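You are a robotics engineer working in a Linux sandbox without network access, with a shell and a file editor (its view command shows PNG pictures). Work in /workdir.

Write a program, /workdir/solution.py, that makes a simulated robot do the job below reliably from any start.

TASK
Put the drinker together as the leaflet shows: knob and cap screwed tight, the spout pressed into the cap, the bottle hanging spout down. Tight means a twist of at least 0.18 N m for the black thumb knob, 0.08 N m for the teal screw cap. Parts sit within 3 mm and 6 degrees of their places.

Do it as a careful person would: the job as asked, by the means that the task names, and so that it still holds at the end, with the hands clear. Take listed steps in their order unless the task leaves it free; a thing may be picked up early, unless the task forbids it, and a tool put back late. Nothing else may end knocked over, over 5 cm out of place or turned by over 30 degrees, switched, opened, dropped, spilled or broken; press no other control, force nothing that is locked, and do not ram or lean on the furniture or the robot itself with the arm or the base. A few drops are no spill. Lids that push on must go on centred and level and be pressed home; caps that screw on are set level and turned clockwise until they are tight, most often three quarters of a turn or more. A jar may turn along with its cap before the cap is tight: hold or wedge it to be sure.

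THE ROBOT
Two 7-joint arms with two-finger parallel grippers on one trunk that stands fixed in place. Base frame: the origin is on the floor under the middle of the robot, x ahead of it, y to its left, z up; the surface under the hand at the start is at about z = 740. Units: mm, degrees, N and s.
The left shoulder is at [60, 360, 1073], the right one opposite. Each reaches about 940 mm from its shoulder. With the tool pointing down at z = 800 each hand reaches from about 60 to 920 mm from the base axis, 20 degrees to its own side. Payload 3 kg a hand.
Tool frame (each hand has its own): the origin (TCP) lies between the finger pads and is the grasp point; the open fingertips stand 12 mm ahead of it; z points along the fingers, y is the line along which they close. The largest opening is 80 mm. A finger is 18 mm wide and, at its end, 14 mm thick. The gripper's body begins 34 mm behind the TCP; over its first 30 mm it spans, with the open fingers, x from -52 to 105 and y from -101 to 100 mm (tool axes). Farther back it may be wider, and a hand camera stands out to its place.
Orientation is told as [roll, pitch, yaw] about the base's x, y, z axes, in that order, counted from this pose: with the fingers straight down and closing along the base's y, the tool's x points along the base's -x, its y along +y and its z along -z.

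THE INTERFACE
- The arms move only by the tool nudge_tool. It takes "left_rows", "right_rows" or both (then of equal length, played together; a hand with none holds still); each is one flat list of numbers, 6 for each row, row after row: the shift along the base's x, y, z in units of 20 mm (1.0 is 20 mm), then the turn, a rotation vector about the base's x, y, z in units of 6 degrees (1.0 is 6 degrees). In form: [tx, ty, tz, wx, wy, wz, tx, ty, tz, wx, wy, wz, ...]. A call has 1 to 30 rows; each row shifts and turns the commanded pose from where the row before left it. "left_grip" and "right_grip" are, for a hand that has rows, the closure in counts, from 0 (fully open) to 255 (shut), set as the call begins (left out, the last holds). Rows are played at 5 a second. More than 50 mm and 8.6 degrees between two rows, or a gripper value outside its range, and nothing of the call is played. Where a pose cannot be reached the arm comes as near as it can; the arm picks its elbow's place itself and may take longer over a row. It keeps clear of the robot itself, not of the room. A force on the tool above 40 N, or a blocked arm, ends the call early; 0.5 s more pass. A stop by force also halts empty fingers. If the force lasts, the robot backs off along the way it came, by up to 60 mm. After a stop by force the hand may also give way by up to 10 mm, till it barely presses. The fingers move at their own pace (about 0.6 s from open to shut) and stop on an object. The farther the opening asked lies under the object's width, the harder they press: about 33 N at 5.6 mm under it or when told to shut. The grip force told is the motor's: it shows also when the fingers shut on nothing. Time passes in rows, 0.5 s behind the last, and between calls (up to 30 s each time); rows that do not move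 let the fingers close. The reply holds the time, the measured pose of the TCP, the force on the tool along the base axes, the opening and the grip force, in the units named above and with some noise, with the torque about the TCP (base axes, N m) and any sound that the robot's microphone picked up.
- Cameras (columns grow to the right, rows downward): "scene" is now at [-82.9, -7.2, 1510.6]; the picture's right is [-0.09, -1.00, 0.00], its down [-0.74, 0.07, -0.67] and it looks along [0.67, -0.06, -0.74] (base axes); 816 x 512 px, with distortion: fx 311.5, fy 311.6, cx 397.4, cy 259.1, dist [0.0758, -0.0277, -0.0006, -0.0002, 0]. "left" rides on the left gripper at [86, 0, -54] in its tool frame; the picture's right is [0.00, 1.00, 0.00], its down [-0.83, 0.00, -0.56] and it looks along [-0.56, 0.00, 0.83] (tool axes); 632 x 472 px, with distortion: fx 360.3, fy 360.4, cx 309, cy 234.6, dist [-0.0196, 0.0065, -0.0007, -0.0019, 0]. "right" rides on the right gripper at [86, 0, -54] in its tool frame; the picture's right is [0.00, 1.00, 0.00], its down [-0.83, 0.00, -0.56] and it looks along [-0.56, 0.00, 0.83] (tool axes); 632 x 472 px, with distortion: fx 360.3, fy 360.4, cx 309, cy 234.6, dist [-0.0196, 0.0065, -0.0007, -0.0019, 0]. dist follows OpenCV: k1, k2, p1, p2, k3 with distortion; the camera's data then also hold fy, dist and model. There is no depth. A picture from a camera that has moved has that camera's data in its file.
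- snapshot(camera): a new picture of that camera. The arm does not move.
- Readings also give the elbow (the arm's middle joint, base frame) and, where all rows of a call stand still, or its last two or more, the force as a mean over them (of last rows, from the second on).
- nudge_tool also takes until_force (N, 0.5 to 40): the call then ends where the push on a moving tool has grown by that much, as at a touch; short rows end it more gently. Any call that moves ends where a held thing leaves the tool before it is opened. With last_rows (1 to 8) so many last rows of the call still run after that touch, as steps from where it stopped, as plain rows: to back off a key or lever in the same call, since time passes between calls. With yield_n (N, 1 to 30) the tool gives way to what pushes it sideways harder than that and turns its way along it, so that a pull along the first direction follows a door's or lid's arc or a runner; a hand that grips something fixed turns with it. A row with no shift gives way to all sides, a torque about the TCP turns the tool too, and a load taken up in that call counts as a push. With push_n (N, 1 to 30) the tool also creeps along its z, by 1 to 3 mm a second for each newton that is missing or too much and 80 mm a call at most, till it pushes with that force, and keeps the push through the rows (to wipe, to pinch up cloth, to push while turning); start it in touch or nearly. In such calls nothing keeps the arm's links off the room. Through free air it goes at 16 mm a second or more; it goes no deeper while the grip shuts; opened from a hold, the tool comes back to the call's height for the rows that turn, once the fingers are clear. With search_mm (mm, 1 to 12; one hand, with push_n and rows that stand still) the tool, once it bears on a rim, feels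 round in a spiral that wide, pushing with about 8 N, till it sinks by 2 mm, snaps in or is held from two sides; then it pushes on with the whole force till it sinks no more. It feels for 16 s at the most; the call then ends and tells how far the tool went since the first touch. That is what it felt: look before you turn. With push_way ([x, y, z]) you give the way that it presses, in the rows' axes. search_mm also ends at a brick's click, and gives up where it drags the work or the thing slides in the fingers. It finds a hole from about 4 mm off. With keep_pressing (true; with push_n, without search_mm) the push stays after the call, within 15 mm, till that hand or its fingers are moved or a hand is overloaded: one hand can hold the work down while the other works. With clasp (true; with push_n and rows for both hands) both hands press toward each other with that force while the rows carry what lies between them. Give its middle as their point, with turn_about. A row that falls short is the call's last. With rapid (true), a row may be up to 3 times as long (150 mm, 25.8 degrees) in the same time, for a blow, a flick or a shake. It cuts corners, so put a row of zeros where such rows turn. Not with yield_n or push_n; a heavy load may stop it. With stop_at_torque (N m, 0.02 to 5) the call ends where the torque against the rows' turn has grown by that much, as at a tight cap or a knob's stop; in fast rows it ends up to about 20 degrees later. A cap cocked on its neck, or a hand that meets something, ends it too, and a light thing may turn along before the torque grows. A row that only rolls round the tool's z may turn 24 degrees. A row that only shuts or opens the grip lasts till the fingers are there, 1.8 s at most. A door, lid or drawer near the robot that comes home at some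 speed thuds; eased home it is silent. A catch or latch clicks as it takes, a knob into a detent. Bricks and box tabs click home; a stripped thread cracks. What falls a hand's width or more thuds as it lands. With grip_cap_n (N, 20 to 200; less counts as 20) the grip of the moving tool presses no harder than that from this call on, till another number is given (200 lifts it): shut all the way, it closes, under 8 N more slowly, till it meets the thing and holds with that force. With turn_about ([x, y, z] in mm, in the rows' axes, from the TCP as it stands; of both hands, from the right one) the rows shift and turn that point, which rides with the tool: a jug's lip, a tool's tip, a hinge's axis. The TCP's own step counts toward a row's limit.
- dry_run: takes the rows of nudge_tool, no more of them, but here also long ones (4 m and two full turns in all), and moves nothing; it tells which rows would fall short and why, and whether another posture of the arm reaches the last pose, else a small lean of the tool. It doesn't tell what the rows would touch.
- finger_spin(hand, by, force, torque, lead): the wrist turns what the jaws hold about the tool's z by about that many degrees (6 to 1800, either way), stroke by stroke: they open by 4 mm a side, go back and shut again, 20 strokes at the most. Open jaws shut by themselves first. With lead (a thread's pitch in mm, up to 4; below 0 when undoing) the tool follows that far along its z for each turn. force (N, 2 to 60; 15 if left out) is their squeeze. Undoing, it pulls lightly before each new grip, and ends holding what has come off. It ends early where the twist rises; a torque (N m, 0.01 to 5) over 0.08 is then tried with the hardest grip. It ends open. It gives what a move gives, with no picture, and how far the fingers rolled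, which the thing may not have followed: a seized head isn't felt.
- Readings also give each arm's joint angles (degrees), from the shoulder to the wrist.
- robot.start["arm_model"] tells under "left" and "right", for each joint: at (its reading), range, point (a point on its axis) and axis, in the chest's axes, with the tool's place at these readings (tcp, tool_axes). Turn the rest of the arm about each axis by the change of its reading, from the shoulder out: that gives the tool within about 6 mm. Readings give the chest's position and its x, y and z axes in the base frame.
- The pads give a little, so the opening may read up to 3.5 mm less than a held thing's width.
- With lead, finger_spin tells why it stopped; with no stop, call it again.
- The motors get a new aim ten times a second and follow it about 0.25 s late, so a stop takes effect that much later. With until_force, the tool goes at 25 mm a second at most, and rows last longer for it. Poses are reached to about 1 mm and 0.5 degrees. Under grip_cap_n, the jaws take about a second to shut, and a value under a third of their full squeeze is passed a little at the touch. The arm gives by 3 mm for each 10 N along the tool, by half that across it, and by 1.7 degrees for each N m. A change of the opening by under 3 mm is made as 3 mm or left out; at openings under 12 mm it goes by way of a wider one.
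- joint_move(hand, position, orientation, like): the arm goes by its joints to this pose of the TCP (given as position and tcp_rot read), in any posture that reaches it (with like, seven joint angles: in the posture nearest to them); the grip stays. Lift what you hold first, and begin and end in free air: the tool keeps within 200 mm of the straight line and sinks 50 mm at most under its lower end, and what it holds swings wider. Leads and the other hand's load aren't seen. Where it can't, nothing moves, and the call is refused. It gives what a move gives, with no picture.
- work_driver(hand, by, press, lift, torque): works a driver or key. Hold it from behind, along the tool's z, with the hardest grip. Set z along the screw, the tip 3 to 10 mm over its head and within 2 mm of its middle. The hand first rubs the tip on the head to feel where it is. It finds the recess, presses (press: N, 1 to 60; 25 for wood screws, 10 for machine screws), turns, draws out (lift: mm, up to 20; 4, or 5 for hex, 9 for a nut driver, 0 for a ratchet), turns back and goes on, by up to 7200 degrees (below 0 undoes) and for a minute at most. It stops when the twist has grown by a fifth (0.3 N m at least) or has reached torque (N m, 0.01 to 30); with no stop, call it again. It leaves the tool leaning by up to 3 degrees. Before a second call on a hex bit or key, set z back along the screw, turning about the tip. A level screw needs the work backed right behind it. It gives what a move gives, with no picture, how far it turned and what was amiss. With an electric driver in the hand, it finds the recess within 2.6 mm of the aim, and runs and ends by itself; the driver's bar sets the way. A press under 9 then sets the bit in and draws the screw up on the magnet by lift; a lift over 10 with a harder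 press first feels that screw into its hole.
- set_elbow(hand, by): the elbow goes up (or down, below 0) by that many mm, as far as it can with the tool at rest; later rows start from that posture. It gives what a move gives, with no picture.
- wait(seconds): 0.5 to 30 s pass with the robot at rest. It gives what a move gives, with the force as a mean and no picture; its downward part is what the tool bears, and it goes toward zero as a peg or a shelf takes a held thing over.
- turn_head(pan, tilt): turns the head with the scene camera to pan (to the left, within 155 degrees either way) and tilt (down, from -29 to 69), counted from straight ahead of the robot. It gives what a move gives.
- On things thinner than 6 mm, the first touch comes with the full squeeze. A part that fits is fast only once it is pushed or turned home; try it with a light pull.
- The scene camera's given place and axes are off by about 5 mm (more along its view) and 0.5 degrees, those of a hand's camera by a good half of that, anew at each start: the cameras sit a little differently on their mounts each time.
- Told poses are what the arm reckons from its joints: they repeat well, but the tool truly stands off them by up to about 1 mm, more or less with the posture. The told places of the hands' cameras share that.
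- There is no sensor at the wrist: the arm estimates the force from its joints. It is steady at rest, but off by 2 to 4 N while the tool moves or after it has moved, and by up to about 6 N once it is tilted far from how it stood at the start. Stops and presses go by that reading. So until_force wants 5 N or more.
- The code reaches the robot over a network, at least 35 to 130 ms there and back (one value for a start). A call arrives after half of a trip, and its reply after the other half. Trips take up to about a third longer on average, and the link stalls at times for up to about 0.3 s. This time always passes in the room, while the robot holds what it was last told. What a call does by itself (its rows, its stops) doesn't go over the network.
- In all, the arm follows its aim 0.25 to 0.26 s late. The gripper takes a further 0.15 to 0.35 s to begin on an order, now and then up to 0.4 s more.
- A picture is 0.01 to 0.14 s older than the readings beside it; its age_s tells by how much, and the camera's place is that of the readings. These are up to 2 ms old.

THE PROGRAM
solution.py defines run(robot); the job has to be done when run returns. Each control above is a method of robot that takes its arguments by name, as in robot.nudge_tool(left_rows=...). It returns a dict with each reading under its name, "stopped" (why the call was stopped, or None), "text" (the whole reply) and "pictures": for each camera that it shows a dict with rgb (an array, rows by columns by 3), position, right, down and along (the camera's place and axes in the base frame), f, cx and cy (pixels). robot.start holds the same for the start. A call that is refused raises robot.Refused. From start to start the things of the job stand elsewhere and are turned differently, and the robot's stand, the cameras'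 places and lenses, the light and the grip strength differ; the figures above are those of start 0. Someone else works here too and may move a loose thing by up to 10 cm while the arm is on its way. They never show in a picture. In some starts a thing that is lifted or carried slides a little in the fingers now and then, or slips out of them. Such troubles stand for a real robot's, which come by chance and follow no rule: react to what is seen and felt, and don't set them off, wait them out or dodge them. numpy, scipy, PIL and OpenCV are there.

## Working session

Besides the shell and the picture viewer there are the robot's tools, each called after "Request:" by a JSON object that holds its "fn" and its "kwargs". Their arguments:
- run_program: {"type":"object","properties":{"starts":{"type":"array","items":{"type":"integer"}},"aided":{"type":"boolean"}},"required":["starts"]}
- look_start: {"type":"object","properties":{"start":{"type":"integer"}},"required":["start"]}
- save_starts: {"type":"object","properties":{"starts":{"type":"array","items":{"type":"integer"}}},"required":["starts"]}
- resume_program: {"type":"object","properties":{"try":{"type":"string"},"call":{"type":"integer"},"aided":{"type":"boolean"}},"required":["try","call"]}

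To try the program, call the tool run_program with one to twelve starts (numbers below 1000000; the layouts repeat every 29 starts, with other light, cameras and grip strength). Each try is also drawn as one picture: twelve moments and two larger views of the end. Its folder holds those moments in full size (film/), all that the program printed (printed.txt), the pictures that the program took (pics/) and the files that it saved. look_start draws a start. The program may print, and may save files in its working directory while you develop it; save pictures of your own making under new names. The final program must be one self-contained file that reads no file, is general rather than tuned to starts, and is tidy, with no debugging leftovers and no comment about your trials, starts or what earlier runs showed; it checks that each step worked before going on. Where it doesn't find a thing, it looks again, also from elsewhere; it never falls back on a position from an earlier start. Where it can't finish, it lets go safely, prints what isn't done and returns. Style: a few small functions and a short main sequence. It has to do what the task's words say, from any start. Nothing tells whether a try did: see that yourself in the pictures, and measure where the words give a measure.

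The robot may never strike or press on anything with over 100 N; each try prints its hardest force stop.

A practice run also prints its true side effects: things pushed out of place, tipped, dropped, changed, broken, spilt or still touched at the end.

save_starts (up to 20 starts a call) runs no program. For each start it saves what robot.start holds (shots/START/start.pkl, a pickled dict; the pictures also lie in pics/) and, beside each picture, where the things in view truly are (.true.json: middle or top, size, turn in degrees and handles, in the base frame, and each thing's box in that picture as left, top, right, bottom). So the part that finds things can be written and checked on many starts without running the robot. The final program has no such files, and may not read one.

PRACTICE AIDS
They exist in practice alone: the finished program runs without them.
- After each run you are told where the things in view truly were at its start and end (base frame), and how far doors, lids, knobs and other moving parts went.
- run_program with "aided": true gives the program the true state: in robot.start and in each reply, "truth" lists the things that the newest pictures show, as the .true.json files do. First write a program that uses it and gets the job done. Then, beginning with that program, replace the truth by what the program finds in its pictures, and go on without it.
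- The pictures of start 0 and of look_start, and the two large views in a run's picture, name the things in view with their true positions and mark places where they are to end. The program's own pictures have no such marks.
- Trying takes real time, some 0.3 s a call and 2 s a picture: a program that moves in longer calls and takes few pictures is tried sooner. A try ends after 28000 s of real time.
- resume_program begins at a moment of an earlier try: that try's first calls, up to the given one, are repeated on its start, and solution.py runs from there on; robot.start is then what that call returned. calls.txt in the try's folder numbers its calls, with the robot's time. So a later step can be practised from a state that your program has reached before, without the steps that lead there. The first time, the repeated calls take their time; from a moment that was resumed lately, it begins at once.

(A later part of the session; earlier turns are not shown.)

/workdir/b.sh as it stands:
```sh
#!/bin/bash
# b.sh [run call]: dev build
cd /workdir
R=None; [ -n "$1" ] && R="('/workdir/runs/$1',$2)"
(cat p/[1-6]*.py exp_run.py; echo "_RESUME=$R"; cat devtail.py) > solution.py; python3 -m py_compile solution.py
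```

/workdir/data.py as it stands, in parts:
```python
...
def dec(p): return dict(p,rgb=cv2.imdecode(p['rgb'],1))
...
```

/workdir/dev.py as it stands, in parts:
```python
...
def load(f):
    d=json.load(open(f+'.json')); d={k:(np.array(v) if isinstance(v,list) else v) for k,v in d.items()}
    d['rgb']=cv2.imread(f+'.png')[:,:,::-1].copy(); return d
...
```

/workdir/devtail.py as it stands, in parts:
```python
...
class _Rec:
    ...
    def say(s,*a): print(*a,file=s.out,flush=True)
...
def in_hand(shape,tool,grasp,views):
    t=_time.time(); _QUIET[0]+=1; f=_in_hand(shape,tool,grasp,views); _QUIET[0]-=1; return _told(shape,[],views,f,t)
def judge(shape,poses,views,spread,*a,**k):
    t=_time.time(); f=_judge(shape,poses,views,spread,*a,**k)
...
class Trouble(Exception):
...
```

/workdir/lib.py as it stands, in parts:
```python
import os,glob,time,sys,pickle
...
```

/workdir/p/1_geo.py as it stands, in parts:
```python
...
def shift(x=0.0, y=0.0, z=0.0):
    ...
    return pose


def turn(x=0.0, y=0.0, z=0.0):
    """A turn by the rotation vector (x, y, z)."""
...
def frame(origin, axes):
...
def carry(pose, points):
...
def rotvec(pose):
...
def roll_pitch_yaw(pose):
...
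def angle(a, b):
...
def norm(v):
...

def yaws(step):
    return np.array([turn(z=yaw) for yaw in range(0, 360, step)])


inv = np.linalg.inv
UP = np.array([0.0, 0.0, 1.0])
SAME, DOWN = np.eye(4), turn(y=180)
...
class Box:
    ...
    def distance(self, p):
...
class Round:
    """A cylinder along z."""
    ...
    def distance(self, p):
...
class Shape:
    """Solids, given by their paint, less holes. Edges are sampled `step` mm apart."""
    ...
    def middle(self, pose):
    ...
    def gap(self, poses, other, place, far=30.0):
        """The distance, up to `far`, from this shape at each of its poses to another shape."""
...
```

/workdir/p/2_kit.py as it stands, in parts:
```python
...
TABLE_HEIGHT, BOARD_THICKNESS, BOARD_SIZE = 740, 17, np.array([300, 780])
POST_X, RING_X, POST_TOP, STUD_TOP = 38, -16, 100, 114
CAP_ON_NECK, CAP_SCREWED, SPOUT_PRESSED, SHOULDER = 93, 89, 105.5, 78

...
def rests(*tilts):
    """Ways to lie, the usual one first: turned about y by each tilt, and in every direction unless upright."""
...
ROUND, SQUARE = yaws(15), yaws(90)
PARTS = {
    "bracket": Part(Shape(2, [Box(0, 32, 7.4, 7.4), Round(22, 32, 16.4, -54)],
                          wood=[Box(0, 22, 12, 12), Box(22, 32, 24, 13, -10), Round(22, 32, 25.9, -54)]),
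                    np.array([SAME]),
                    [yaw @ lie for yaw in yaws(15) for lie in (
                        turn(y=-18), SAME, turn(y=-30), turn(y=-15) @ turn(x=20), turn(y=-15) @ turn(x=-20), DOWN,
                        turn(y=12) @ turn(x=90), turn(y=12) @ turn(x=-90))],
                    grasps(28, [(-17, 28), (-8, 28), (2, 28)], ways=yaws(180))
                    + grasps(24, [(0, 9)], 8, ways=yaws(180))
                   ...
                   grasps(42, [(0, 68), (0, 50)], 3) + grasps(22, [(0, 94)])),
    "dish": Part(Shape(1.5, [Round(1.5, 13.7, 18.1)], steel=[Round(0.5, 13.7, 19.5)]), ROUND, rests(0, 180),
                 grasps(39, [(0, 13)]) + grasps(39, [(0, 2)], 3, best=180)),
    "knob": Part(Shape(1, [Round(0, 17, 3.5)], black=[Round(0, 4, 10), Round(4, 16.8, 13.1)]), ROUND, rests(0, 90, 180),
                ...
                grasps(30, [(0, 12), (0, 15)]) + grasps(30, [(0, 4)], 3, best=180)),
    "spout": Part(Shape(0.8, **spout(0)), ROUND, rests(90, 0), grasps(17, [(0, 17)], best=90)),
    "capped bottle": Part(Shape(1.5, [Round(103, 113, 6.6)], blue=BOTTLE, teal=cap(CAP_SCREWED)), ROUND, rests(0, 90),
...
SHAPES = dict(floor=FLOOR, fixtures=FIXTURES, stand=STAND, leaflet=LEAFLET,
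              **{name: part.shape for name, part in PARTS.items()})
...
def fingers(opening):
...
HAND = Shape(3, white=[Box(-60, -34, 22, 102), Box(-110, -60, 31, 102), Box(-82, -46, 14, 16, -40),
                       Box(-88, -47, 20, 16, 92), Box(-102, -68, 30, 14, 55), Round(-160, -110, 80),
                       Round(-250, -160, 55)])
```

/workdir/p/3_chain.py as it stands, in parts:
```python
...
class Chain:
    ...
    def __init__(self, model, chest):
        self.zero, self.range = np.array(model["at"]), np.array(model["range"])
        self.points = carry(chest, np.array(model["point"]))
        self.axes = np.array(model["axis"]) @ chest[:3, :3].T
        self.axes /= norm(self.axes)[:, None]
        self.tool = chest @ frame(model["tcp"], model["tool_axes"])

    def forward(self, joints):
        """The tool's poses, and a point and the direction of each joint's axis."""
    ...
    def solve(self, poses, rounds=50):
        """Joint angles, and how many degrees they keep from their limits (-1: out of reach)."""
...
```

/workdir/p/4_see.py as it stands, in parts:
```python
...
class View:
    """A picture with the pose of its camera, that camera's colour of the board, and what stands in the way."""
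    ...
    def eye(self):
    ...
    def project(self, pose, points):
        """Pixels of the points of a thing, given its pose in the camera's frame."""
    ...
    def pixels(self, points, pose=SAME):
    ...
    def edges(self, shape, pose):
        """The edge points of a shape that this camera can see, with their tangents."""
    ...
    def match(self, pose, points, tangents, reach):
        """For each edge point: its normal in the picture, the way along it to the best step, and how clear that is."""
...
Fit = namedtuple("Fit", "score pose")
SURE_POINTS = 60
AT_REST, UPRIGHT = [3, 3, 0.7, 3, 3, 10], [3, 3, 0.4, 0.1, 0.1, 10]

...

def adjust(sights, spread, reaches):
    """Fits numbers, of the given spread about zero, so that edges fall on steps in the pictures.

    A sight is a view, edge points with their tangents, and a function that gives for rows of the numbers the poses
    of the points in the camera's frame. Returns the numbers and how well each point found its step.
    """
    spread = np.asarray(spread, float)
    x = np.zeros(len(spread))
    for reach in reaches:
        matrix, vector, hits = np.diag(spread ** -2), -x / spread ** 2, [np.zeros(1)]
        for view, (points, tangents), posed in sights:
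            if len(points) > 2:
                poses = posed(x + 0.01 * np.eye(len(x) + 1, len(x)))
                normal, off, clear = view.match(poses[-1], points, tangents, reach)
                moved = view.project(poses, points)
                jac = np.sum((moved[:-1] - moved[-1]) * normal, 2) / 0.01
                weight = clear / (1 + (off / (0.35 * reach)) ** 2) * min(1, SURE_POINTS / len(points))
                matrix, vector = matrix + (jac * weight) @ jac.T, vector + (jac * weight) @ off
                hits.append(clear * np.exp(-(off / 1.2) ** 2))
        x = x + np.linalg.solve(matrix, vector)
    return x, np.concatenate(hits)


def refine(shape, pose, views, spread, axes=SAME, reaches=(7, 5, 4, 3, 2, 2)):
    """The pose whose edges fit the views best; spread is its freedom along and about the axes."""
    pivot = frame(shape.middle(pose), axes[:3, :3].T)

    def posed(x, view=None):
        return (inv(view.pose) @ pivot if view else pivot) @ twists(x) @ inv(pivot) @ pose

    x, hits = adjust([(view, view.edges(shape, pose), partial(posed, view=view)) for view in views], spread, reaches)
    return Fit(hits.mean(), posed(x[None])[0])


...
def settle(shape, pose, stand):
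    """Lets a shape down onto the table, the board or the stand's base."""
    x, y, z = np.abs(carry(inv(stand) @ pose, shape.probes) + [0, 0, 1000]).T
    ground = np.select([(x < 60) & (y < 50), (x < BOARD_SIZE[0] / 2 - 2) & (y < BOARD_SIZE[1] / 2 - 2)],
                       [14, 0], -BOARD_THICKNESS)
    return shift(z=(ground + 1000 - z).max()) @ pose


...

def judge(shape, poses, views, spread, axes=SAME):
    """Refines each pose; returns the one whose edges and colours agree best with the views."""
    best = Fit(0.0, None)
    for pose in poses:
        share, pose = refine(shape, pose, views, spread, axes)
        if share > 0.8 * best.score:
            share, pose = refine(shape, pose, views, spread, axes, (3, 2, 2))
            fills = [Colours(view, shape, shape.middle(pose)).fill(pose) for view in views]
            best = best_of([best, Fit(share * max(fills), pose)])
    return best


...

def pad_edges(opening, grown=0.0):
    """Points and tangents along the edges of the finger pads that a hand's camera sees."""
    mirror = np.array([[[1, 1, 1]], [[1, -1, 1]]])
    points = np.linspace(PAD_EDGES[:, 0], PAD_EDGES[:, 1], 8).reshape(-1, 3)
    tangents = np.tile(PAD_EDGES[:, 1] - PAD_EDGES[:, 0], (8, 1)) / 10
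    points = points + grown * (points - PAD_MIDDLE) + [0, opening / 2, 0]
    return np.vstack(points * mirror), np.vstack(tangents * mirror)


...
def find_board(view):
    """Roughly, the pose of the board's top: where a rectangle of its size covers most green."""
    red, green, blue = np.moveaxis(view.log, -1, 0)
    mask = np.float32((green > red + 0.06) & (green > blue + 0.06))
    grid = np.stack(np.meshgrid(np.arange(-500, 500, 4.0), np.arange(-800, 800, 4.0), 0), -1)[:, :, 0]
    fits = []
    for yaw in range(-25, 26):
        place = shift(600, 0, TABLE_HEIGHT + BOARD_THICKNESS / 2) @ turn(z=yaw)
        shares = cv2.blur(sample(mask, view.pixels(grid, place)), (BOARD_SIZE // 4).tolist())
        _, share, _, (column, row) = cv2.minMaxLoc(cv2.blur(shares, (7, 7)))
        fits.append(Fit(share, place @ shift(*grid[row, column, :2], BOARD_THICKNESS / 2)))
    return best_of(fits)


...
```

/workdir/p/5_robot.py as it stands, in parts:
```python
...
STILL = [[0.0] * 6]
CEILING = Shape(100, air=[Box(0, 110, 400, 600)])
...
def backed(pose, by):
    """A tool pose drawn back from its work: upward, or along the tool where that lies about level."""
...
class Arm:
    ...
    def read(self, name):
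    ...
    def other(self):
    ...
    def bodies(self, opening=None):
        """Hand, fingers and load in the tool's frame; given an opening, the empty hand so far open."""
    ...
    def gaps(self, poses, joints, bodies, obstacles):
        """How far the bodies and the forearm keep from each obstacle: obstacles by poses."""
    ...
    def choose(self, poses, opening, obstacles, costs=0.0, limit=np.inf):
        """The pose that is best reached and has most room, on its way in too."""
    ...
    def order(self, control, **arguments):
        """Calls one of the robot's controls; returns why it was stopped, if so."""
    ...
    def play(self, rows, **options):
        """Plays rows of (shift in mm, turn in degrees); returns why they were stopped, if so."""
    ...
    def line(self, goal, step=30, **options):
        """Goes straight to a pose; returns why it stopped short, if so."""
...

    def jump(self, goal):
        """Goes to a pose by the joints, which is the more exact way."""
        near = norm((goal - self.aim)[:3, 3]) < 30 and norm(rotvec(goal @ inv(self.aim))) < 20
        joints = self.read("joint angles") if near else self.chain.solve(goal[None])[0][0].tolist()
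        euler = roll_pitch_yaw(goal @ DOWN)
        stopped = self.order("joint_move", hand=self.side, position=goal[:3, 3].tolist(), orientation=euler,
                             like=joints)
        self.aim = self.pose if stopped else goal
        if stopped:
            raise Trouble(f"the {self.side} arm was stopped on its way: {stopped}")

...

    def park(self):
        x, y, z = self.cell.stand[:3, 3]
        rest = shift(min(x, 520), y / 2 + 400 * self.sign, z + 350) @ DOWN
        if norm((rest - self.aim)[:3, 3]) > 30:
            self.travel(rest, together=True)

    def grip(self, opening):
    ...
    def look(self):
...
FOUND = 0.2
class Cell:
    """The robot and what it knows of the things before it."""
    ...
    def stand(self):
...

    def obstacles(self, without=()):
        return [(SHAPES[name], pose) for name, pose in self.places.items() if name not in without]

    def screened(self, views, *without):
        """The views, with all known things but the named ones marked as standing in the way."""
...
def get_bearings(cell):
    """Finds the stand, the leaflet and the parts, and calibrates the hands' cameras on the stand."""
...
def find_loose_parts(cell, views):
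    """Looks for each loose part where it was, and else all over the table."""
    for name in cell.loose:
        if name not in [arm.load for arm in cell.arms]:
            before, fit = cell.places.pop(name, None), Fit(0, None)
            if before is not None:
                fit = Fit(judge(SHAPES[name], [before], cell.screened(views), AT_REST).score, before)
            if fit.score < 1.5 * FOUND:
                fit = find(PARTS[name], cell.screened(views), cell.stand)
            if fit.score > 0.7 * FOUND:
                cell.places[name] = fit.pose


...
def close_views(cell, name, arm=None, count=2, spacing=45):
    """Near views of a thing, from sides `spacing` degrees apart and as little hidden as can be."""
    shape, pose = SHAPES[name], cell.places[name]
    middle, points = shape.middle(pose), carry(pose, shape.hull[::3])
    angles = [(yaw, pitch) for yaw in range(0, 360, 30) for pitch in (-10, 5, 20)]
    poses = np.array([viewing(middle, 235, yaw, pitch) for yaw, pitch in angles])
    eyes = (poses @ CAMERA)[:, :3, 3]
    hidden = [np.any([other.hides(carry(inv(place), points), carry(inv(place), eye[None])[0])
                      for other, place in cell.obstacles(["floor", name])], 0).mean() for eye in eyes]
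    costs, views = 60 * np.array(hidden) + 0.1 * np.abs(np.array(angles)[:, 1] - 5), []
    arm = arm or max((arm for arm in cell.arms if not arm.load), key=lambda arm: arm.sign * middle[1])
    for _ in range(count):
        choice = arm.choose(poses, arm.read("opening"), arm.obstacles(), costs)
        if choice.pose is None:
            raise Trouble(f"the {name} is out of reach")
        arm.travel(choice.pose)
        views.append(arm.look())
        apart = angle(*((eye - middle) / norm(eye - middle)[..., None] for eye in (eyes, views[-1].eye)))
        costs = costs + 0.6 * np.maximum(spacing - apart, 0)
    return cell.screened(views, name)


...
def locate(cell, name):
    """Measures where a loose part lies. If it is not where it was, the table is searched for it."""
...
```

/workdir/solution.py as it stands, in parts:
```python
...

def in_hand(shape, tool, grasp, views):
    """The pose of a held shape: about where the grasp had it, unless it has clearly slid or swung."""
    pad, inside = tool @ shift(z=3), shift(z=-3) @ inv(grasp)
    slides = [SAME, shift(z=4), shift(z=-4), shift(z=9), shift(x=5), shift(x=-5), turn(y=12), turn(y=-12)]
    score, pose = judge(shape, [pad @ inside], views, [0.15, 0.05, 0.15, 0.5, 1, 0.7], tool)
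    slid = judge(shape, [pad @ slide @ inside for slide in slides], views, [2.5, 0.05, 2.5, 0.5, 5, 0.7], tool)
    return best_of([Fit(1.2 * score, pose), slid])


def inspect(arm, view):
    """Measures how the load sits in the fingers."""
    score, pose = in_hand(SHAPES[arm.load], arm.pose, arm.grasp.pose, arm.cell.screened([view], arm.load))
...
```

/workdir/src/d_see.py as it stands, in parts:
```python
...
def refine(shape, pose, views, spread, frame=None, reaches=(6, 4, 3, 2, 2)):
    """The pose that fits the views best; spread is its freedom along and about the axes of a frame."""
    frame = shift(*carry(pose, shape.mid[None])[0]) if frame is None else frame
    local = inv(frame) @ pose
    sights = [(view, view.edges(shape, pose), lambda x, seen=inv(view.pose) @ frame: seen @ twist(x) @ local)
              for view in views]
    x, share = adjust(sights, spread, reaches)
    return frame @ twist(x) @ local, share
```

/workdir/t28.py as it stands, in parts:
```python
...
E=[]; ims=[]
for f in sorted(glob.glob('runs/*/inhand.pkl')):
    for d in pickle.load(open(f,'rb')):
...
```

View /workdir/v/a.png

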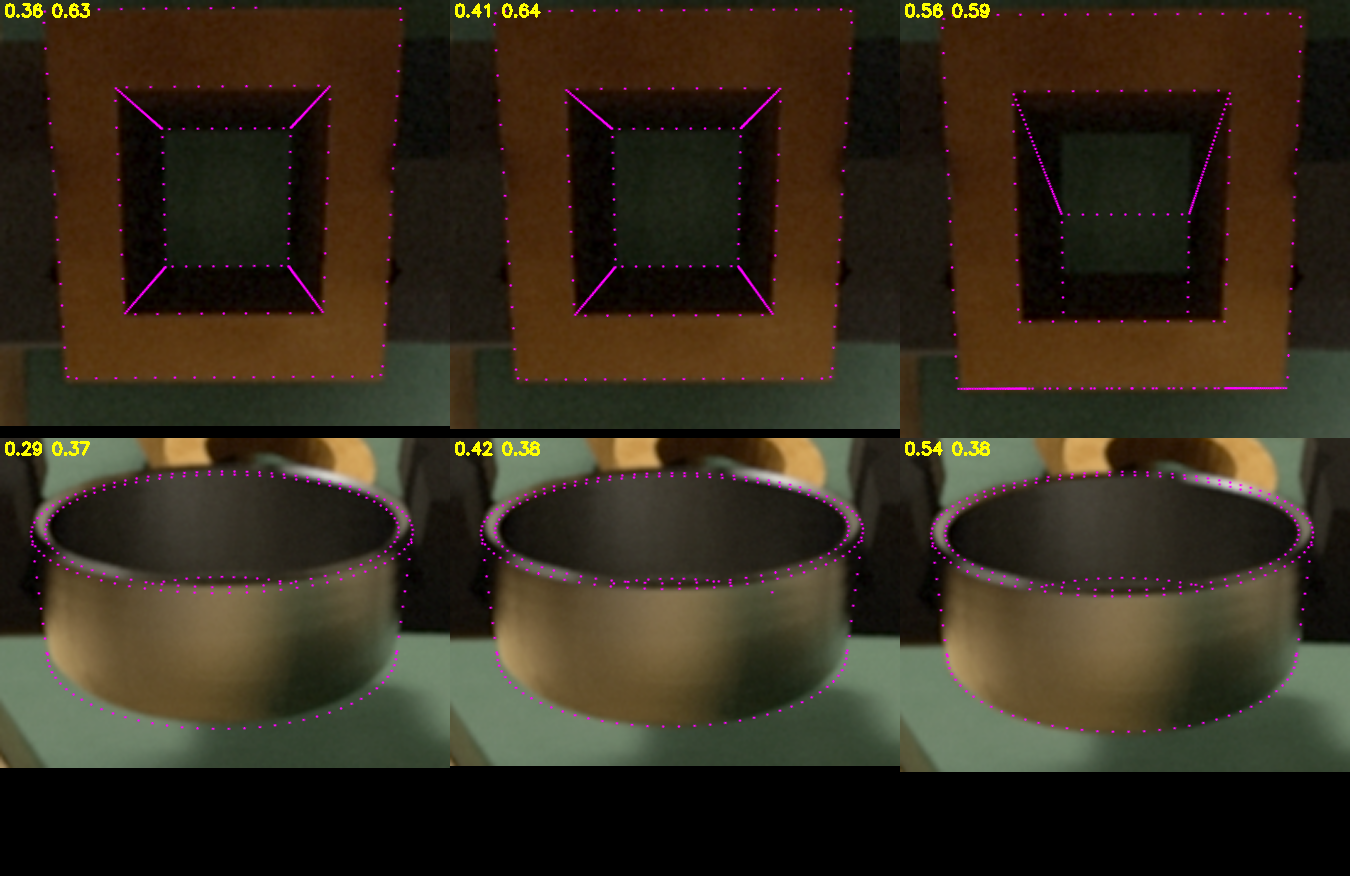

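```bash
cd /workdir && python3 - <<'EOF'
s=open('p/4_see.py').read()
old=s[s.index('def adjust'):s.index('def refine')]
new='''def adjust(sights, spread, reaches):
    """Fits numbers, of the given spread about zero, so that edges fall on steps in the pictures.

    A sight is a view, edge points with their tangents, and a function that gives for rows of the numbers the poses
    of the points in the camera's frame. Returns the numbers and the share of the edges that found a step.
    """
    spread = np.asarray(spread, float)
    x = np.zeros(len(spread))
    for reach in reaches:
        matrix, vector, found, total = np.diag(spread ** -2), -x / spread ** 2, 0, 1e-9
        for view, (points, tangents), posed in sights:
            if len(points) > 2:
                poses = posed(x + 0.01 * np.eye(len(x) + 1, len(x)))
                normal, off, clear = view.match(poses[-1], points, tangents, reach)
                length = np.sin(np.radians(angle(unit(points - inv(poses[-1])[:3, 3]), unit(tangents))))
                moved = view.project(poses, points)
                jac = np.sum((moved[:-1] - moved[-1]) * normal, 2) / 0.01
                weight = length * clear / (1 + (off / (0.35 * reach)) ** 2) * min(1, SURE_POINTS / length.sum())
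                matrix, vector = matrix + (jac * weight) @ jac.T, vector + (jac * weight) @ off
                found, total = found + length @ (clear * np.exp(-(off / 1.2) ** 2)), total + length.sum()
        x = x + np.linalg.solve(matrix, vector)
    return x, found / total


'''
s=s.replace(old,new).replace('x, hits = adjust','x, share = adjust').replace('Fit(hits.mean(),','Fit(share,')
open('p/4_see.py','w').write(s)
s=open('p/1_geo.py').read()
s=s.replace('def yaws(step)','def unit(v):\n    return v / norm(v)[..., None]\n\n\ndef yaws(step)')
open('p/1_geo.py','w').write(s)
s=open('p/5_robot.py').read()
s=s.replace('''angle(*((eye - middle) / norm(eye - middle)[..., None] for eye in (eyes, views[-1].eye)))''','angle(unit(eyes - middle), unit(views[-1].eye - middle))')
open('p/5_robot.py','w').write(s)
s=open('p/3_chain.py').read()
s=s.replace('''        self.axes = np.array(model["axis"]) @ chest[:3, :3].T
        self.axes /= norm(self.axes)[:, None]
''','''        self.axes = unit(np.array(model["axis"]) @ chest[:3, :3].T)
''')
open('p/3_chain.py','w').write(s)
EOF
cat > t29.py <<'EOF'
from data import *
# mean rectified edge-strength maps of the dish in (r, z), for the near, far and side arcs
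D=[d for f in sorted(glob.glob('runs/*/inhand.pkl')) for d in pickle.load(open(f,'rb')) if d['name']=='dish']
ims=[]
acc=0
for d in D:
    v=View(dec(d['pic']),d['pose'],d['green']); P0=d['tool']@inv(d['prior'])
    if abs(abs(d['prior'][0,2])-.26)>.05: continue
    key=np.sign(d['prior'][0,2]*d['prior'][0,0]); c=v.pixels(np.array([[0,0,7.]]),P0)[0]
    g=np.log(v.rgb+6).mean(2); e=np.hypot(cv2.Sobel(g,5,1,0),cv2.Sobel(g,5,0,1))
    M=np.float32([[4,0,360-4*c[0]],[0,4,260-4*c[1]]]); im=cv2.warpAffine(np.minimum(e,1.5),M,(720,520),flags=cv2.INTER_CUBIC)
    ims.append((key,im,v,P0,M))
out=[]
for k in (1,-1):
    S=[i for i in ims if i[0]==k]
    if not S: continue
    im=np.mean([i[1] for i in S],0); im=cv2.cvtColor(np.uint8(255*np.clip(im/im.max(),0,1)**.7),cv2.COLOR_GRAY2BGR); _,_,v,P0,M=S[0]
    p,t=v.edges(SHAPES['dish'],P0)
    for u in v.pixels(p,P0)*4+M[:,2]: cv2.circle(im,tuple(np.round(u).astype(int)),1,(255,0,255),-1)
    out.append(cv2.rotate(im,cv2.ROTATE_180)); print(k,len(S))
cv2.imwrite('v/a.png',np.hstack(out))
EOF
python3 t29.py
```

```text
1 15
-1 12
```

View /workdir/v/a.png

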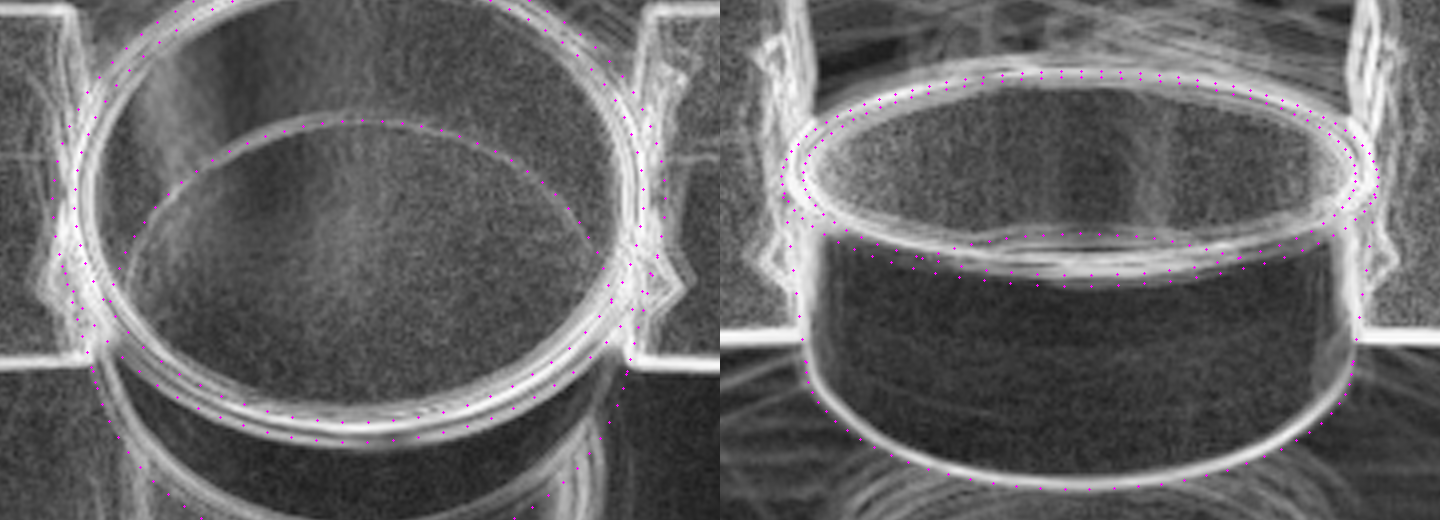

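```bash
cd /workdir && cat > t29.py <<'EOF'
from data import *
D=[d for f in sorted(glob.glob('runs/*/inhand.pkl')) for d in pickle.load(open(f,'rb')) if d['name']=='dish']
V_=[(View(dec(d['pic']),d['pose'],d['green'],[(fingers(round(d['opening']+2)),d['tool'])]),d['tool']@inv(d['prior']),d['tool']) for d in D]
def mk(p): return Shape(1.5,[Round(p[0],p[1],p[2])],steel=[Round(p[3],p[1],p[4])])
def f(p):
    sh=mk(p); return np.mean([refine(sh,P,[v],[.1,.05,.1,.3,.3,.3],T,(3,2,2)).score for v,P,T in V_])
p=np.array([1.5,13.7,18.1,.5,19.5]); best=f(p); print(best)
for st in (.3,.15):
  for _ in range(3):
    for i in range(5):
        for s in(-st,st):
            q=p.copy(); q[i]+=s; b=f(q)
            if b>best: best,p=b,q
  print(p,best)
sh=mk(p)
for v,P,T in V_[::2]:
    Q=refine(sh,P,[v],[2.5,.05,2.5,.5,5,.7],T).pose; print(((sh.middle(Q)-sh.middle(P))@T[:3,:3]).round(1),end=' ')
EOF
python3 t29.py
```

```text
0.4320637632249802
[ 1.5 14.  18.1  1.4 19.2] 0.47318982592302106
[ 1.5  14.   18.1   1.25 19.2 ] 0.4736346981937305
[-0.1  0.   0.3] [-0.2 -0.   0.4] [-0.5 -0.   0.5] [ 0.6 -0.  -0.8] [ 0.2 -0.  -0.3] [ 0.  -0.   0.4] [-0.9 -0.  -0. ] [-1. -0.  0.] [-1.  -0.   0.6] [-0.1  0.  -0. ] [-0.3  0.  -0. ] [-0.2 -0.  -0.3] [-0.3  0.   0. ] [-0.2 -0.   0.1] 
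```

```bash
cd /workdir && python3 - <<'EOF'
s=open('p/2_kit.py').read()
s=s.replace('Shape(1.5, [Round(1.5, 13.7, 18.1)], steel=[Round(0.5, 13.7, 19.5)]), ROUND, rests(0, 180),\n                 grasps(39,','Shape(1.5, [Round(1.5, 14, 18.1)], steel=[Round(0, 1.2, 16), Round(1.2, 14, 19.2)]), ROUND,\n                 rests(0, 180), grasps(39,')
s=s.replace('grasps(28, [(-17, 28), (-8, 28), (2, 28)], ways=yaws(180))','grasps(28, [(0, 28), (-8, 28), (-17, 28)], ways=shift(y=1.2) @ yaws(180))')
s=s.replace('grasps(17, [(0, 17)], best=90))','grasps(6, [(0, 28)], best=90))')
s=s.replace('POST_X, RING_X, POST_TOP, STUD_TOP = 38, -16, 100, 114\nCAP_ON_NECK, CAP_SCREWED, SPOUT_PRESSED, SHOULDER = 93, 89, 105.5, 78',
'POST_X, RING_X = 38, -16\nBASE_TOP, SLEEVE_TOP, BRACKET_TOP, THREAD_START, STUD_TOP = 14, 70, 102, 107.3, 114\nSHOULDER, CAP_SCREWED, CAP_ON_NECK, SPOUT_PRESSED = 78, 89, 93, 105.5\nSTUD_PITCH, NECK_PITCH = 1, 4')
open('p/2_kit.py','w').write(s)
s=open('p/4_see.py').read()
s=s.replace('[14, 0], -BOARD_THICKNESS)','[BASE_TOP, 0], -BOARD_THICKNESS)')
s=s.replace('''def judge(shape, poses, views, spread, axes=SAME):''','''def judge(shape, poses, views, spread, axes=SAME, reaches=REACHES):''')
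s=s.replace('''        share, pose = refine(shape, pose, views, spread, axes)
''','''        share, pose = refine(shape, pose, views, spread, axes, reaches)
''')
s=s.replace('axes=SAME, reaches=(7, 5, 4, 3, 2, 2)):','axes=SAME, reaches=REACHES):').replace('SURE_POINTS = 60\n','SURE_POINTS, REACHES = 60, (7, 5, 4, 3, 2, 2)\n')
s=s.replace('''def pad_edges(''','''def in_hand(shape, tool, grasp, views):
    """The pose of a held shape: about where the grasp had it, unless it has clearly slid or swung."""
    pad, inside = tool @ shift(z=3), shift(z=-3) @ inv(grasp)
    slides = [SAME, shift(z=5), shift(z=-5), shift(z=11), shift(x=6), shift(x=-6), turn(y=14), turn(y=-14)]
    still = judge(shape, [pad @ inside], views, [0.15, 0.1, 0.15, 0.2, 0.4, 0.2], tool)
    slid = judge(shape, [pad @ slide @ inside for slide in slides], views, [2.5, 0.1, 2.5, 0.4, 5, 0.4], tool,
                 (16, 12, 9, *REACHES))
    return slid if slid.score > 1.25 * still.score else still


def pad_edges(''')
open('p/4_see.py','w').write(s)

s=open('p/5_robot.py').read()
old=s[s.index('    def jump(self, goal):'):s.index('    def park(self):')]
new='''    def jump(self, goal, joints=None):
        """Goes to a pose by the joints, which is the more exact way. Without joint angles, it keeps its posture."""
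        stopped = self.order("joint_move", hand=self.side, position=goal[:3, 3].tolist(),
                             orientation=roll_pitch_yaw(goal @ DOWN),
                             like=self.read("joint angles") if joints is None else joints.tolist())
        self.aim = self.pose if stopped else goal
        if stopped:
            raise Trouble(f"the {self.side} arm was stopped on its way: {stopped}")

    def travel(self, goal, together=False):
        """Rises, crosses over the things on the table and comes down to a pose. The other arm makes room first."""
        if not together:
            self.other.park()
        obstacles = self.obstacles(together=together) + [(CEILING, self.cell.stand)]
        for height in self.cell.stand[2, 3] + np.arange(135, 450, 20):
            start, end = (shift(z=max(0, height - pose[2, 3])) @ pose for pose in (self.aim, goal))
            joints, room = self.chain.solve(np.array([start, end, goal]))
            rises = start[2, 3] > self.aim[2, 3] + 1
            path = np.linspace(joints[0] if rises else self.read("joint angles"), joints[1], 13)
            poses = self.chain.forward(path)[0]
            if room[1] >= 0 and self.gaps(poses, path, self.bodies(), obstacles).min() > 8:
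                break
        else:
            raise Trouble(f"the {self.side} arm has no clear way")
        if rises and self.line(start):
            raise Trouble(f"the {self.side} arm was stopped as it rose")
        for n in (4, 8) if poses[:, 2, 3].min() < min(start[2, 3], end[2, 3]) - 25 else ():
            self.jump(poses[n], path[n])
        self.jump(end, joints[1])
        if end[2, 3] > goal[2, 3]:
            self.jump(goal, joints[2])

'''
s=s.replace(old,new)
s=s.replace('''    def obstacles(self, without=()):
        return [(SHAPES[name], pose)''','''    def holder(self, name):
        return next((arm for arm in self.arms if arm.load == name), None)

    def whim(self, count):
        """Extra costs that make each new attempt at a step choose otherwise."""
        return 4 * min(self.attempt, 2) * np.random.default_rng(self.attempt).random(count)

    def obstacles(self, without=()):
        return [(SHAPES[name], pose)''')
s=s.replace('''        if name not in [arm.load for arm in cell.arms]:''','''        if not cell.holder(name):''')
s=s.replace('''    costs, views = 60 * np.array(hidden) + 0.1 * np.abs(np.array(angles)[:, 1] - 5), []''','''    costs, views = 60 * np.array(hidden) + 0.1 * np.abs(np.array(angles)[:, 1] - 5) + cell.whim(len(poses)), []''')
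open('p/5_robot.py','w').write(s)
EOF
cat > p/6_job.py <<'EOF'


# ---------------------------------------------------------------- taking and setting down

PLAY, HOVER = 10, 30
FIRM, STANDING, HELD = [2, 2, 1, 0.01, 0.01, 0.7], [2, 2, 0.3, 0.3, 0.3, 3], [2, 2, 2, 1, 1, 1]
Plan = namedtuple("Plan", "cost arm grasp pose")
NO_PLAN = Plan(np.inf, None, None, None)


def axial(name, way=-1):
    """The grasps of a part with the tool along its axis, from its top or (1) from its foot."""
    return [grasp for grasp in PARTS[name].grasps if way * grasp.pose[2, 2] > 0.99]


def holds(name, poses, grasp):
    """The tool poses that hold a part so at these poses, without those that come from the side or from below."""
    tools = (np.reshape(poses, (-1, 1, 4, 4)) @ PARTS[name].twins @ grasp.pose).reshape(-1, 4, 4)
    return tools[tools[:, 2, 2] < -0.3]


def plan(cell, name, goals, grasps=None, arms=None):
    """The best arm and grasp to take a part and, if there are goals, to set it at one of them."""
    grasps, best = grasps or PARTS[name].grasps, NO_PLAN
    costs = [grasp.cost for grasp in grasps] + cell.whim(len(grasps))
    for n in np.argsort(costs):
        grasp, opening = grasps[n], grasps[n].width + PLAY
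        takes = holds(name, cell.places[name], grasp)
        puts = None if goals is None else holds(name, goals, grasp)
        if (not len(takes) or goals is not None and not len(puts)
                or fingers(grasp.width + 3).gap(grasp.pose[None], SHAPES[name], SAME)[0] < 0.5):
            continue
        for arm in arms or [arm for arm in cell.arms if not arm.load]:
            cost, pose = arm.choose(takes, opening, arm.obstacles(), costs[n], best.cost)
            if pose is not None and goals is not None:
                cost = arm.choose(puts, opening, arm.obstacles([name]), cost, best.cost).cost
            if cost < best.cost:
                best = Plan(cost, arm, grasp, pose)
    return best


def inspect(arm, view):
    """Measures how the load sits in the fingers."""
    score, pose = in_hand(SHAPES[arm.load], arm.pose, arm.grasp.pose, arm.cell.screened([view], arm.load))
    if score < 0.5 * FOUND:
        raise Trouble(f"the {arm.load} is not held as it should be")
    arm.grasp = arm.grasp._replace(pose=inv(pose) @ arm.pose)


def clasp(arm, name, grasp, pose):
    """Shuts the fingers on a part that has this pose."""
    arm.grip(0)
    if not grasp.width - 4 < arm.read("opening") < grasp.width + 2:
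        raise Trouble(f"the fingers did not close on the {name} as they should")
    x, _, z = (inv(pose @ grasp.pose) @ arm.pose)[:3, 3]
    arm.load, arm.grasp = name, grasp._replace(pose=grasp.pose @ shift(x, 0, z))


def close_in(arm, name, grasp, tool, spread):
    """From a pose drawn back from the tool pose: looks again, goes in and grips."""
    score, pose = judge(SHAPES[name], [tool @ inv(grasp.pose)], arm.cell.screened([arm.look()], name), spread)
    if score < 0.75 * FOUND:
        raise Trouble(f"the {name} is no longer where it was")
    arm.jump(backed(pose @ grasp.pose, 22))
    if arm.line(pose @ grasp.pose, step=4, until_force=8):
        raise Trouble(f"the fingers met something on their way to the {name}")
    clasp(arm, name, grasp, pose)


def take(cell, name, way):
    """Picks a part up as planned; returns the arm that holds it."""
    _, arm, grasp, tool = way
    arm.grip(grasp.width + PLAY)
    arm.travel(backed(tool, HOVER))
    close_in(arm, name, grasp, tool, STANDING)
    del cell.places[name]
    arm.line(backed(arm.aim, HOVER), step=10)
    inspect(arm, arm.look())
    return arm


def bring(arm, goals, lift):
    """Carries the load to a place above one of the goals; returns that goal."""
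    tool = arm.choose(holds(arm.load, goals, arm.grasp), arm.grasp.width + PLAY, arm.obstacles()).pose
    if tool is None:
        raise Trouble(f"there is no room to set the {arm.load} down")
    arm.travel(backed(tool, lift))
    return tool @ inv(arm.grasp.pose)


def align(arm, goal, base, place, offset, spread):
    """Brings the load to an offset from its goal on the base, by pictures of both; returns the goal as seen."""
    seat = inv(place) @ goal
    for _ in range(3):
        view = arm.look()
        inspect(arm, view)
        score, seen = judge(SHAPES[base], [place], arm.cell.screened([view], base), spread)
        if score < 0.5 * FOUND:
            raise Trouble(f"the {base} is no longer where it was")
        miss = inv(arm.load_pose) @ shift(*offset) @ seen @ seat
        arm.jump(shift(*offset) @ seen @ seat @ arm.grasp.pose)
        if norm(miss[:3, 3]) < 6 and norm(rotvec(miss)) < 3:
            break
    return seen @ seat


def feel(arm, way, force=10):
    """Presses the load along a way, and feels round for its hole."""
    arm.play(STILL, push_n=force, push_way=way.tolist(), search_mm=4)
    arm.aim = arm.pose


def advance(arm, goal, way=-UP, slack=2.0):
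    """Moves the load along a way until it touches at its goal; on a rim, it feels for the hole."""
    for _ in range(3):
        arm.line(shift(*((goal - arm.load_pose)[:3, 3] @ way + 2) * way) @ arm.aim, step=2.5, until_force=6)
        miss = (goal - arm.load_pose)[:3, 3]
        if norm(np.cross(miss, way)) > 5:
            break
        if miss @ way < slack:
            return
        feel(arm, way)
    raise Trouble(f"the {arm.load} does not go into its place")


def let_go(arm):
    arm.cell.places[arm.load], arm.load = arm.load_pose, None
    arm.grip(arm.grasp.width + PLAY)
    arm.line(backed(arm.aim, HOVER), step=10)


def free_places(cell, name):
    """Poses in which a part can rest in its usual way, at a roomy place that both arms reach."""
    spots = carry(cell.stand, np.stack(np.meshgrid(range(-110, 91, 20), range(-260, 261, 20), 10), -1).reshape(-1, 3))
    room = np.min([shape.distance(carry(inv(pose), spots)) for shape, pose in cell.obstacles(["floor", name])], 0)
    x, y, _ = spots[np.argmax(np.minimum(room, 75) - 0.12 * norm(spots[:, :2] - [520, 0]) + cell.whim(len(spots)))]
    shape, lie = SHAPES[name], PARTS[name].rests[0]
    return np.array([settle(shape, shift(x, y) @ yaw @ shift(*-shape.middle(lie)) @ lie, cell.stand)
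                     for yaw in (yaws(45) if lie[2, 2] < 0.99 else [SAME])])


def hold_out(arm):
    """Holds the load out level toward the other arm, above a free part of the board."""
    x, y, z = arm.cell.stand[:3, 3]
    spot = shift(min(x - 30, 580), y - np.copysign(150, y) + 60 * arm.sign, z + 265)
    poses = spot @ turn(x=90 * arm.sign) @ ROUND
    tool = arm.choose(poses, 80, arm.obstacles(), 8 * np.abs(poses[:, 2, 1])).pose
    if tool is None:
        raise Trouble(f"the {arm.load} cannot be held out")
    arm.travel(tool)
    inspect(arm, arm.look())


def meet(giver, grasps):
    """The other hand takes hold of the giver's load too."""
    hold_out(giver)
    name, taker, best = giver.load, giver.other, NO_PLAN
    for grasp in sorted(grasps, key=lambda grasp: grasp.cost):
        tools = giver.load_pose @ PARTS[name].twins @ grasp.pose
        costs = grasp.cost + 10 * np.abs(tools[:, :3, 1] @ giver.pose[:3, 1]) + 1e3 * (tools[:, 2, 2] < -0.3)
        cost, tool = taker.choose(tools, grasp.width + PLAY, taker.obstacles(together=True), costs, min(best.cost, 1e3))
        if cost < best.cost:
            best = Plan(cost, taker, grasp, tool)
    if best.pose is None:
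        raise Trouble(f"the other hand cannot take the {name}")
    taker.grip(best.grasp.width + 2 * PLAY)
    taker.travel(backed(best.pose, 130), together=True)
    taker.jump(backed(best.pose, 50))
    close_in(taker, name, best.grasp, best.pose, HELD)
    return taker


def withdraw(arm):
    """Opens a hand whose load the other one holds, and draws it back."""
    arm.load = None
    arm.grip(arm.grasp.width + 2 * PLAY)
    arm.line(backed(arm.aim, 110))
    return arm.other


def set_down(arm):
    """Sets the load at a roomy place, the usual way up; through the other hand if it is held upside down."""
    cell, name = arm.cell, arm.load
    goals = free_places(cell, name)
    if arm.choose(holds(name, goals, arm.grasp), arm.grasp.width + PLAY, arm.obstacles()).pose is None:
        meet(arm, [grasp for grasp in PARTS[name].grasps if (goals[0] @ grasp.pose)[2, 2] < -0.8])
        arm = withdraw(arm)
    goal = bring(arm, goals, HOVER)
    arm.line(shift(z=-4) @ goal @ arm.grasp.pose, step=2, until_force=5)
    let_go(arm)


def rearrange(cell, name):
    way = plan(cell, name, free_places(cell, name))
    way = way if way.arm else plan(cell, name, None)
    if not way.arm:
        raise Trouble(f"there is no way to take the {name}")
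    set_down(take(cell, name, way))


def fetch(cell, name, goal, grasps=None, arms=None):
    """Takes a part so that it can be set at the goal; returns the arm that holds it."""
    for _ in range(3):
        locate(cell, name)
        way = plan(cell, name, goal, grasps, arms)
        if way.arm:
            return take(cell, name, way)
        rearrange(cell, name)
    raise Trouble(f"the {name} cannot be taken the right way")


def spin(arm, by, torque, lead):
    """Turns what is between the fingers clockwise and ends open; returns whether the twist rose to the torque."""
    arm.load = None
    stopped = arm.order("finger_spin", hand=arm.side, by=by, torque=torque, lead=lead)
    arm.aim = arm.pose
    return "twist" in (stopped or "")


# ---------------------------------------------------------------- the job

def check_seat(arm, name, goal, base="stand"):
    """Looks from two sides whether a part that was let go sits at its goal on the base."""
    cell, shape, seat = arm.cell, SHAPES[name], inv(arm.cell.places[base]) @ goal
    views = close_views(cell, name, arm)
    score, pose = judge(shape, [goal, cell.places[name]], views, [1, 1, 2, 3, 3, 3])
    if score < FOUND:
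        raise Trouble(f"the {name} is not in its place")
    cell.places[name] = pose
    goal = refine(SHAPES[base], cell.places[base], cell.screened(views, base), FIRM).pose @ seat
    if norm(shape.middle(pose) - shape.middle(goal)) > 2.2 or angle(pose[:3, 2], goal[:3, 2]) > 4:
        raise Trouble(f"the {name} does not sit well")


def mount(cell, name, x, z, clear, grasps=None):
    """Sets a part on the stand at (x, z), from above the height `clear`."""
    arm = fetch(cell, name, cell.stand @ shift(x, 0, z), grasps)
    goal = bring(arm, cell.stand @ shift(x, 0, z), clear - z + 10)
    goal = align(arm, goal, "stand", cell.stand, (clear - z + 8) * UP, FIRM)
    advance(arm, goal)
    if name == "dish":
        feel(arm, -UP, 8)
    let_go(arm)
    check_seat(arm, name, goal)
    cell.loose.remove(name)


def screw_knob(cell):
    if "knob" in cell.loose:
        mount(cell, "knob", POST_X, THREAD_START, STUD_TOP, axial("knob"))
    _, arm, grasp, tool = plan(cell, "knob", None, axial("knob")[:1])
    if not arm:
        raise Trouble("the knob is out of reach")
    arm.grip(grasp.width + PLAY)
    arm.travel(backed(tool, HOVER))
    close_in(arm, "knob", grasp, tool, STANDING)
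    tight = any(spin(arm, 720, 0.24, STUD_PITCH) for _ in range(4))
    spin(arm, 30, 0.3, STUD_PITCH)
    arm.line(backed(arm.aim, HOVER), step=10)
    check_seat(arm, "knob", cell.stand @ shift(POST_X, 0, BRACKET_TOP))
    if not tight:
        raise Trouble("the knob does not come tight")


def join(arm, whole, *parts):
    """From now on the parts count as a whole, which the arm holds."""
    for name in parts:
        arm.cell.loose.remove(name)
        arm.cell.places.pop(name, None)
    arm.cell.loose.append(whole)
    arm.load = whole


def stand_bottle(cell, arm):
    """Sees to it that the bottle stands upright, with room for the arm's hand to turn above it."""
    grasp = axial("capped bottle")[0]
    for _ in range(3):
        locate(cell, "bottle")
        tools = cell.places["bottle"] @ ROUND @ grasp.pose
        if tools[0, 2, 2] < -0.99 and arm.choose(tools, 45, arm.obstacles()).cost < 12:
            if min(shape.gap(tools, *obstacle).min() for shape in (HAND, fingers(45))
                   for obstacle in arm.obstacles(["bottle"])) > 6:
                return
        rearrange(cell, "bottle")
    raise Trouble("the bottle cannot be stood clear")


def start_cap(cell, arm):
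    """Screws the cap onto the standing bottle until that turns along, and lifts the bottle by it."""
    stand_bottle(cell, arm)
    fetch(cell, "cap", cell.places["bottle"] @ shift(z=CAP_ON_NECK), axial("cap"), [arm])
    goal = bring(arm, cell.places["bottle"] @ shift(z=CAP_ON_NECK), 25)
    goal = align(arm, goal, "bottle", cell.places["bottle"], 18 * UP, STANDING)
    advance(arm, goal)
    bottle, grasp = shift(z=-CAP_ON_NECK) @ arm.load_pose, axial("capped bottle")[0]
    cell.places["cap"] = arm.load_pose
    spin(arm, 450, 0.1, NECK_PITCH)
    tools = bottle @ yaws(1) @ grasp.pose
    arm.jump(tools[np.argmax(tools[:, :3, 0] @ arm.pose[:3, 0])])
    clasp(arm, "capped bottle", grasp, arm.aim @ inv(grasp.pose))
    arm.line(backed(arm.aim, HOVER), step=10)
    join(arm, "capped bottle", "bottle", "cap")
    inspect(arm, arm.look())


def spout_arm(cell):
    """The arm on the spout's side."""
    if "spout" not in cell.places:
        locate(cell, "spout")
    return max(cell.arms, key=lambda arm: arm.sign * cell.places["spout"][1, 3])


def screw_cap(cell):
    """One hand holds the bottle by its foot while the other turns the cap tight."""
    arm = spout_arm(cell)
    if "cap" in cell.loose:
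        start_cap(cell, arm)
    else:
        fetch(cell, "capped bottle", None, axial("capped bottle"), [arm])
    meet(arm, axial("capped bottle", 1)[:1])
    tight = spin(arm, 500, 0.16, NECK_PITCH)
    withdraw(arm)
    if not tight:
        raise Trouble("the cap does not come tight")
EOF
cat > exp_run.py <<'EOF'
def run(robot):
    cell=Cell(robot)
    get_bearings(cell)
    screw_cap(cell)
    robot.say('END',len(robot.log)-1)
EOF
python3 - <<'EOF'
s=open('/workdir/devtail.py').read()
s=s.replace("[:260])","[:260].replace('the force on the tool changed by as much as was asked; the commanded pose now lies on the row\\'s line, as far along as the tool got','touch'))")
open('/workdir/devtail.py','w').write(s)
EOF
for n in dish sleeve knob; do python3 t28.py $n | tail -1; done; ./b.sh
```

```text
rms [0.12 0.04 0.17 0.03 0.53 0.01]
rms [0.16 0.04 0.16 0.08 0.38 0.13]
rms [0.14 0.05 0.23 0.03 0.32 0.  ]
```

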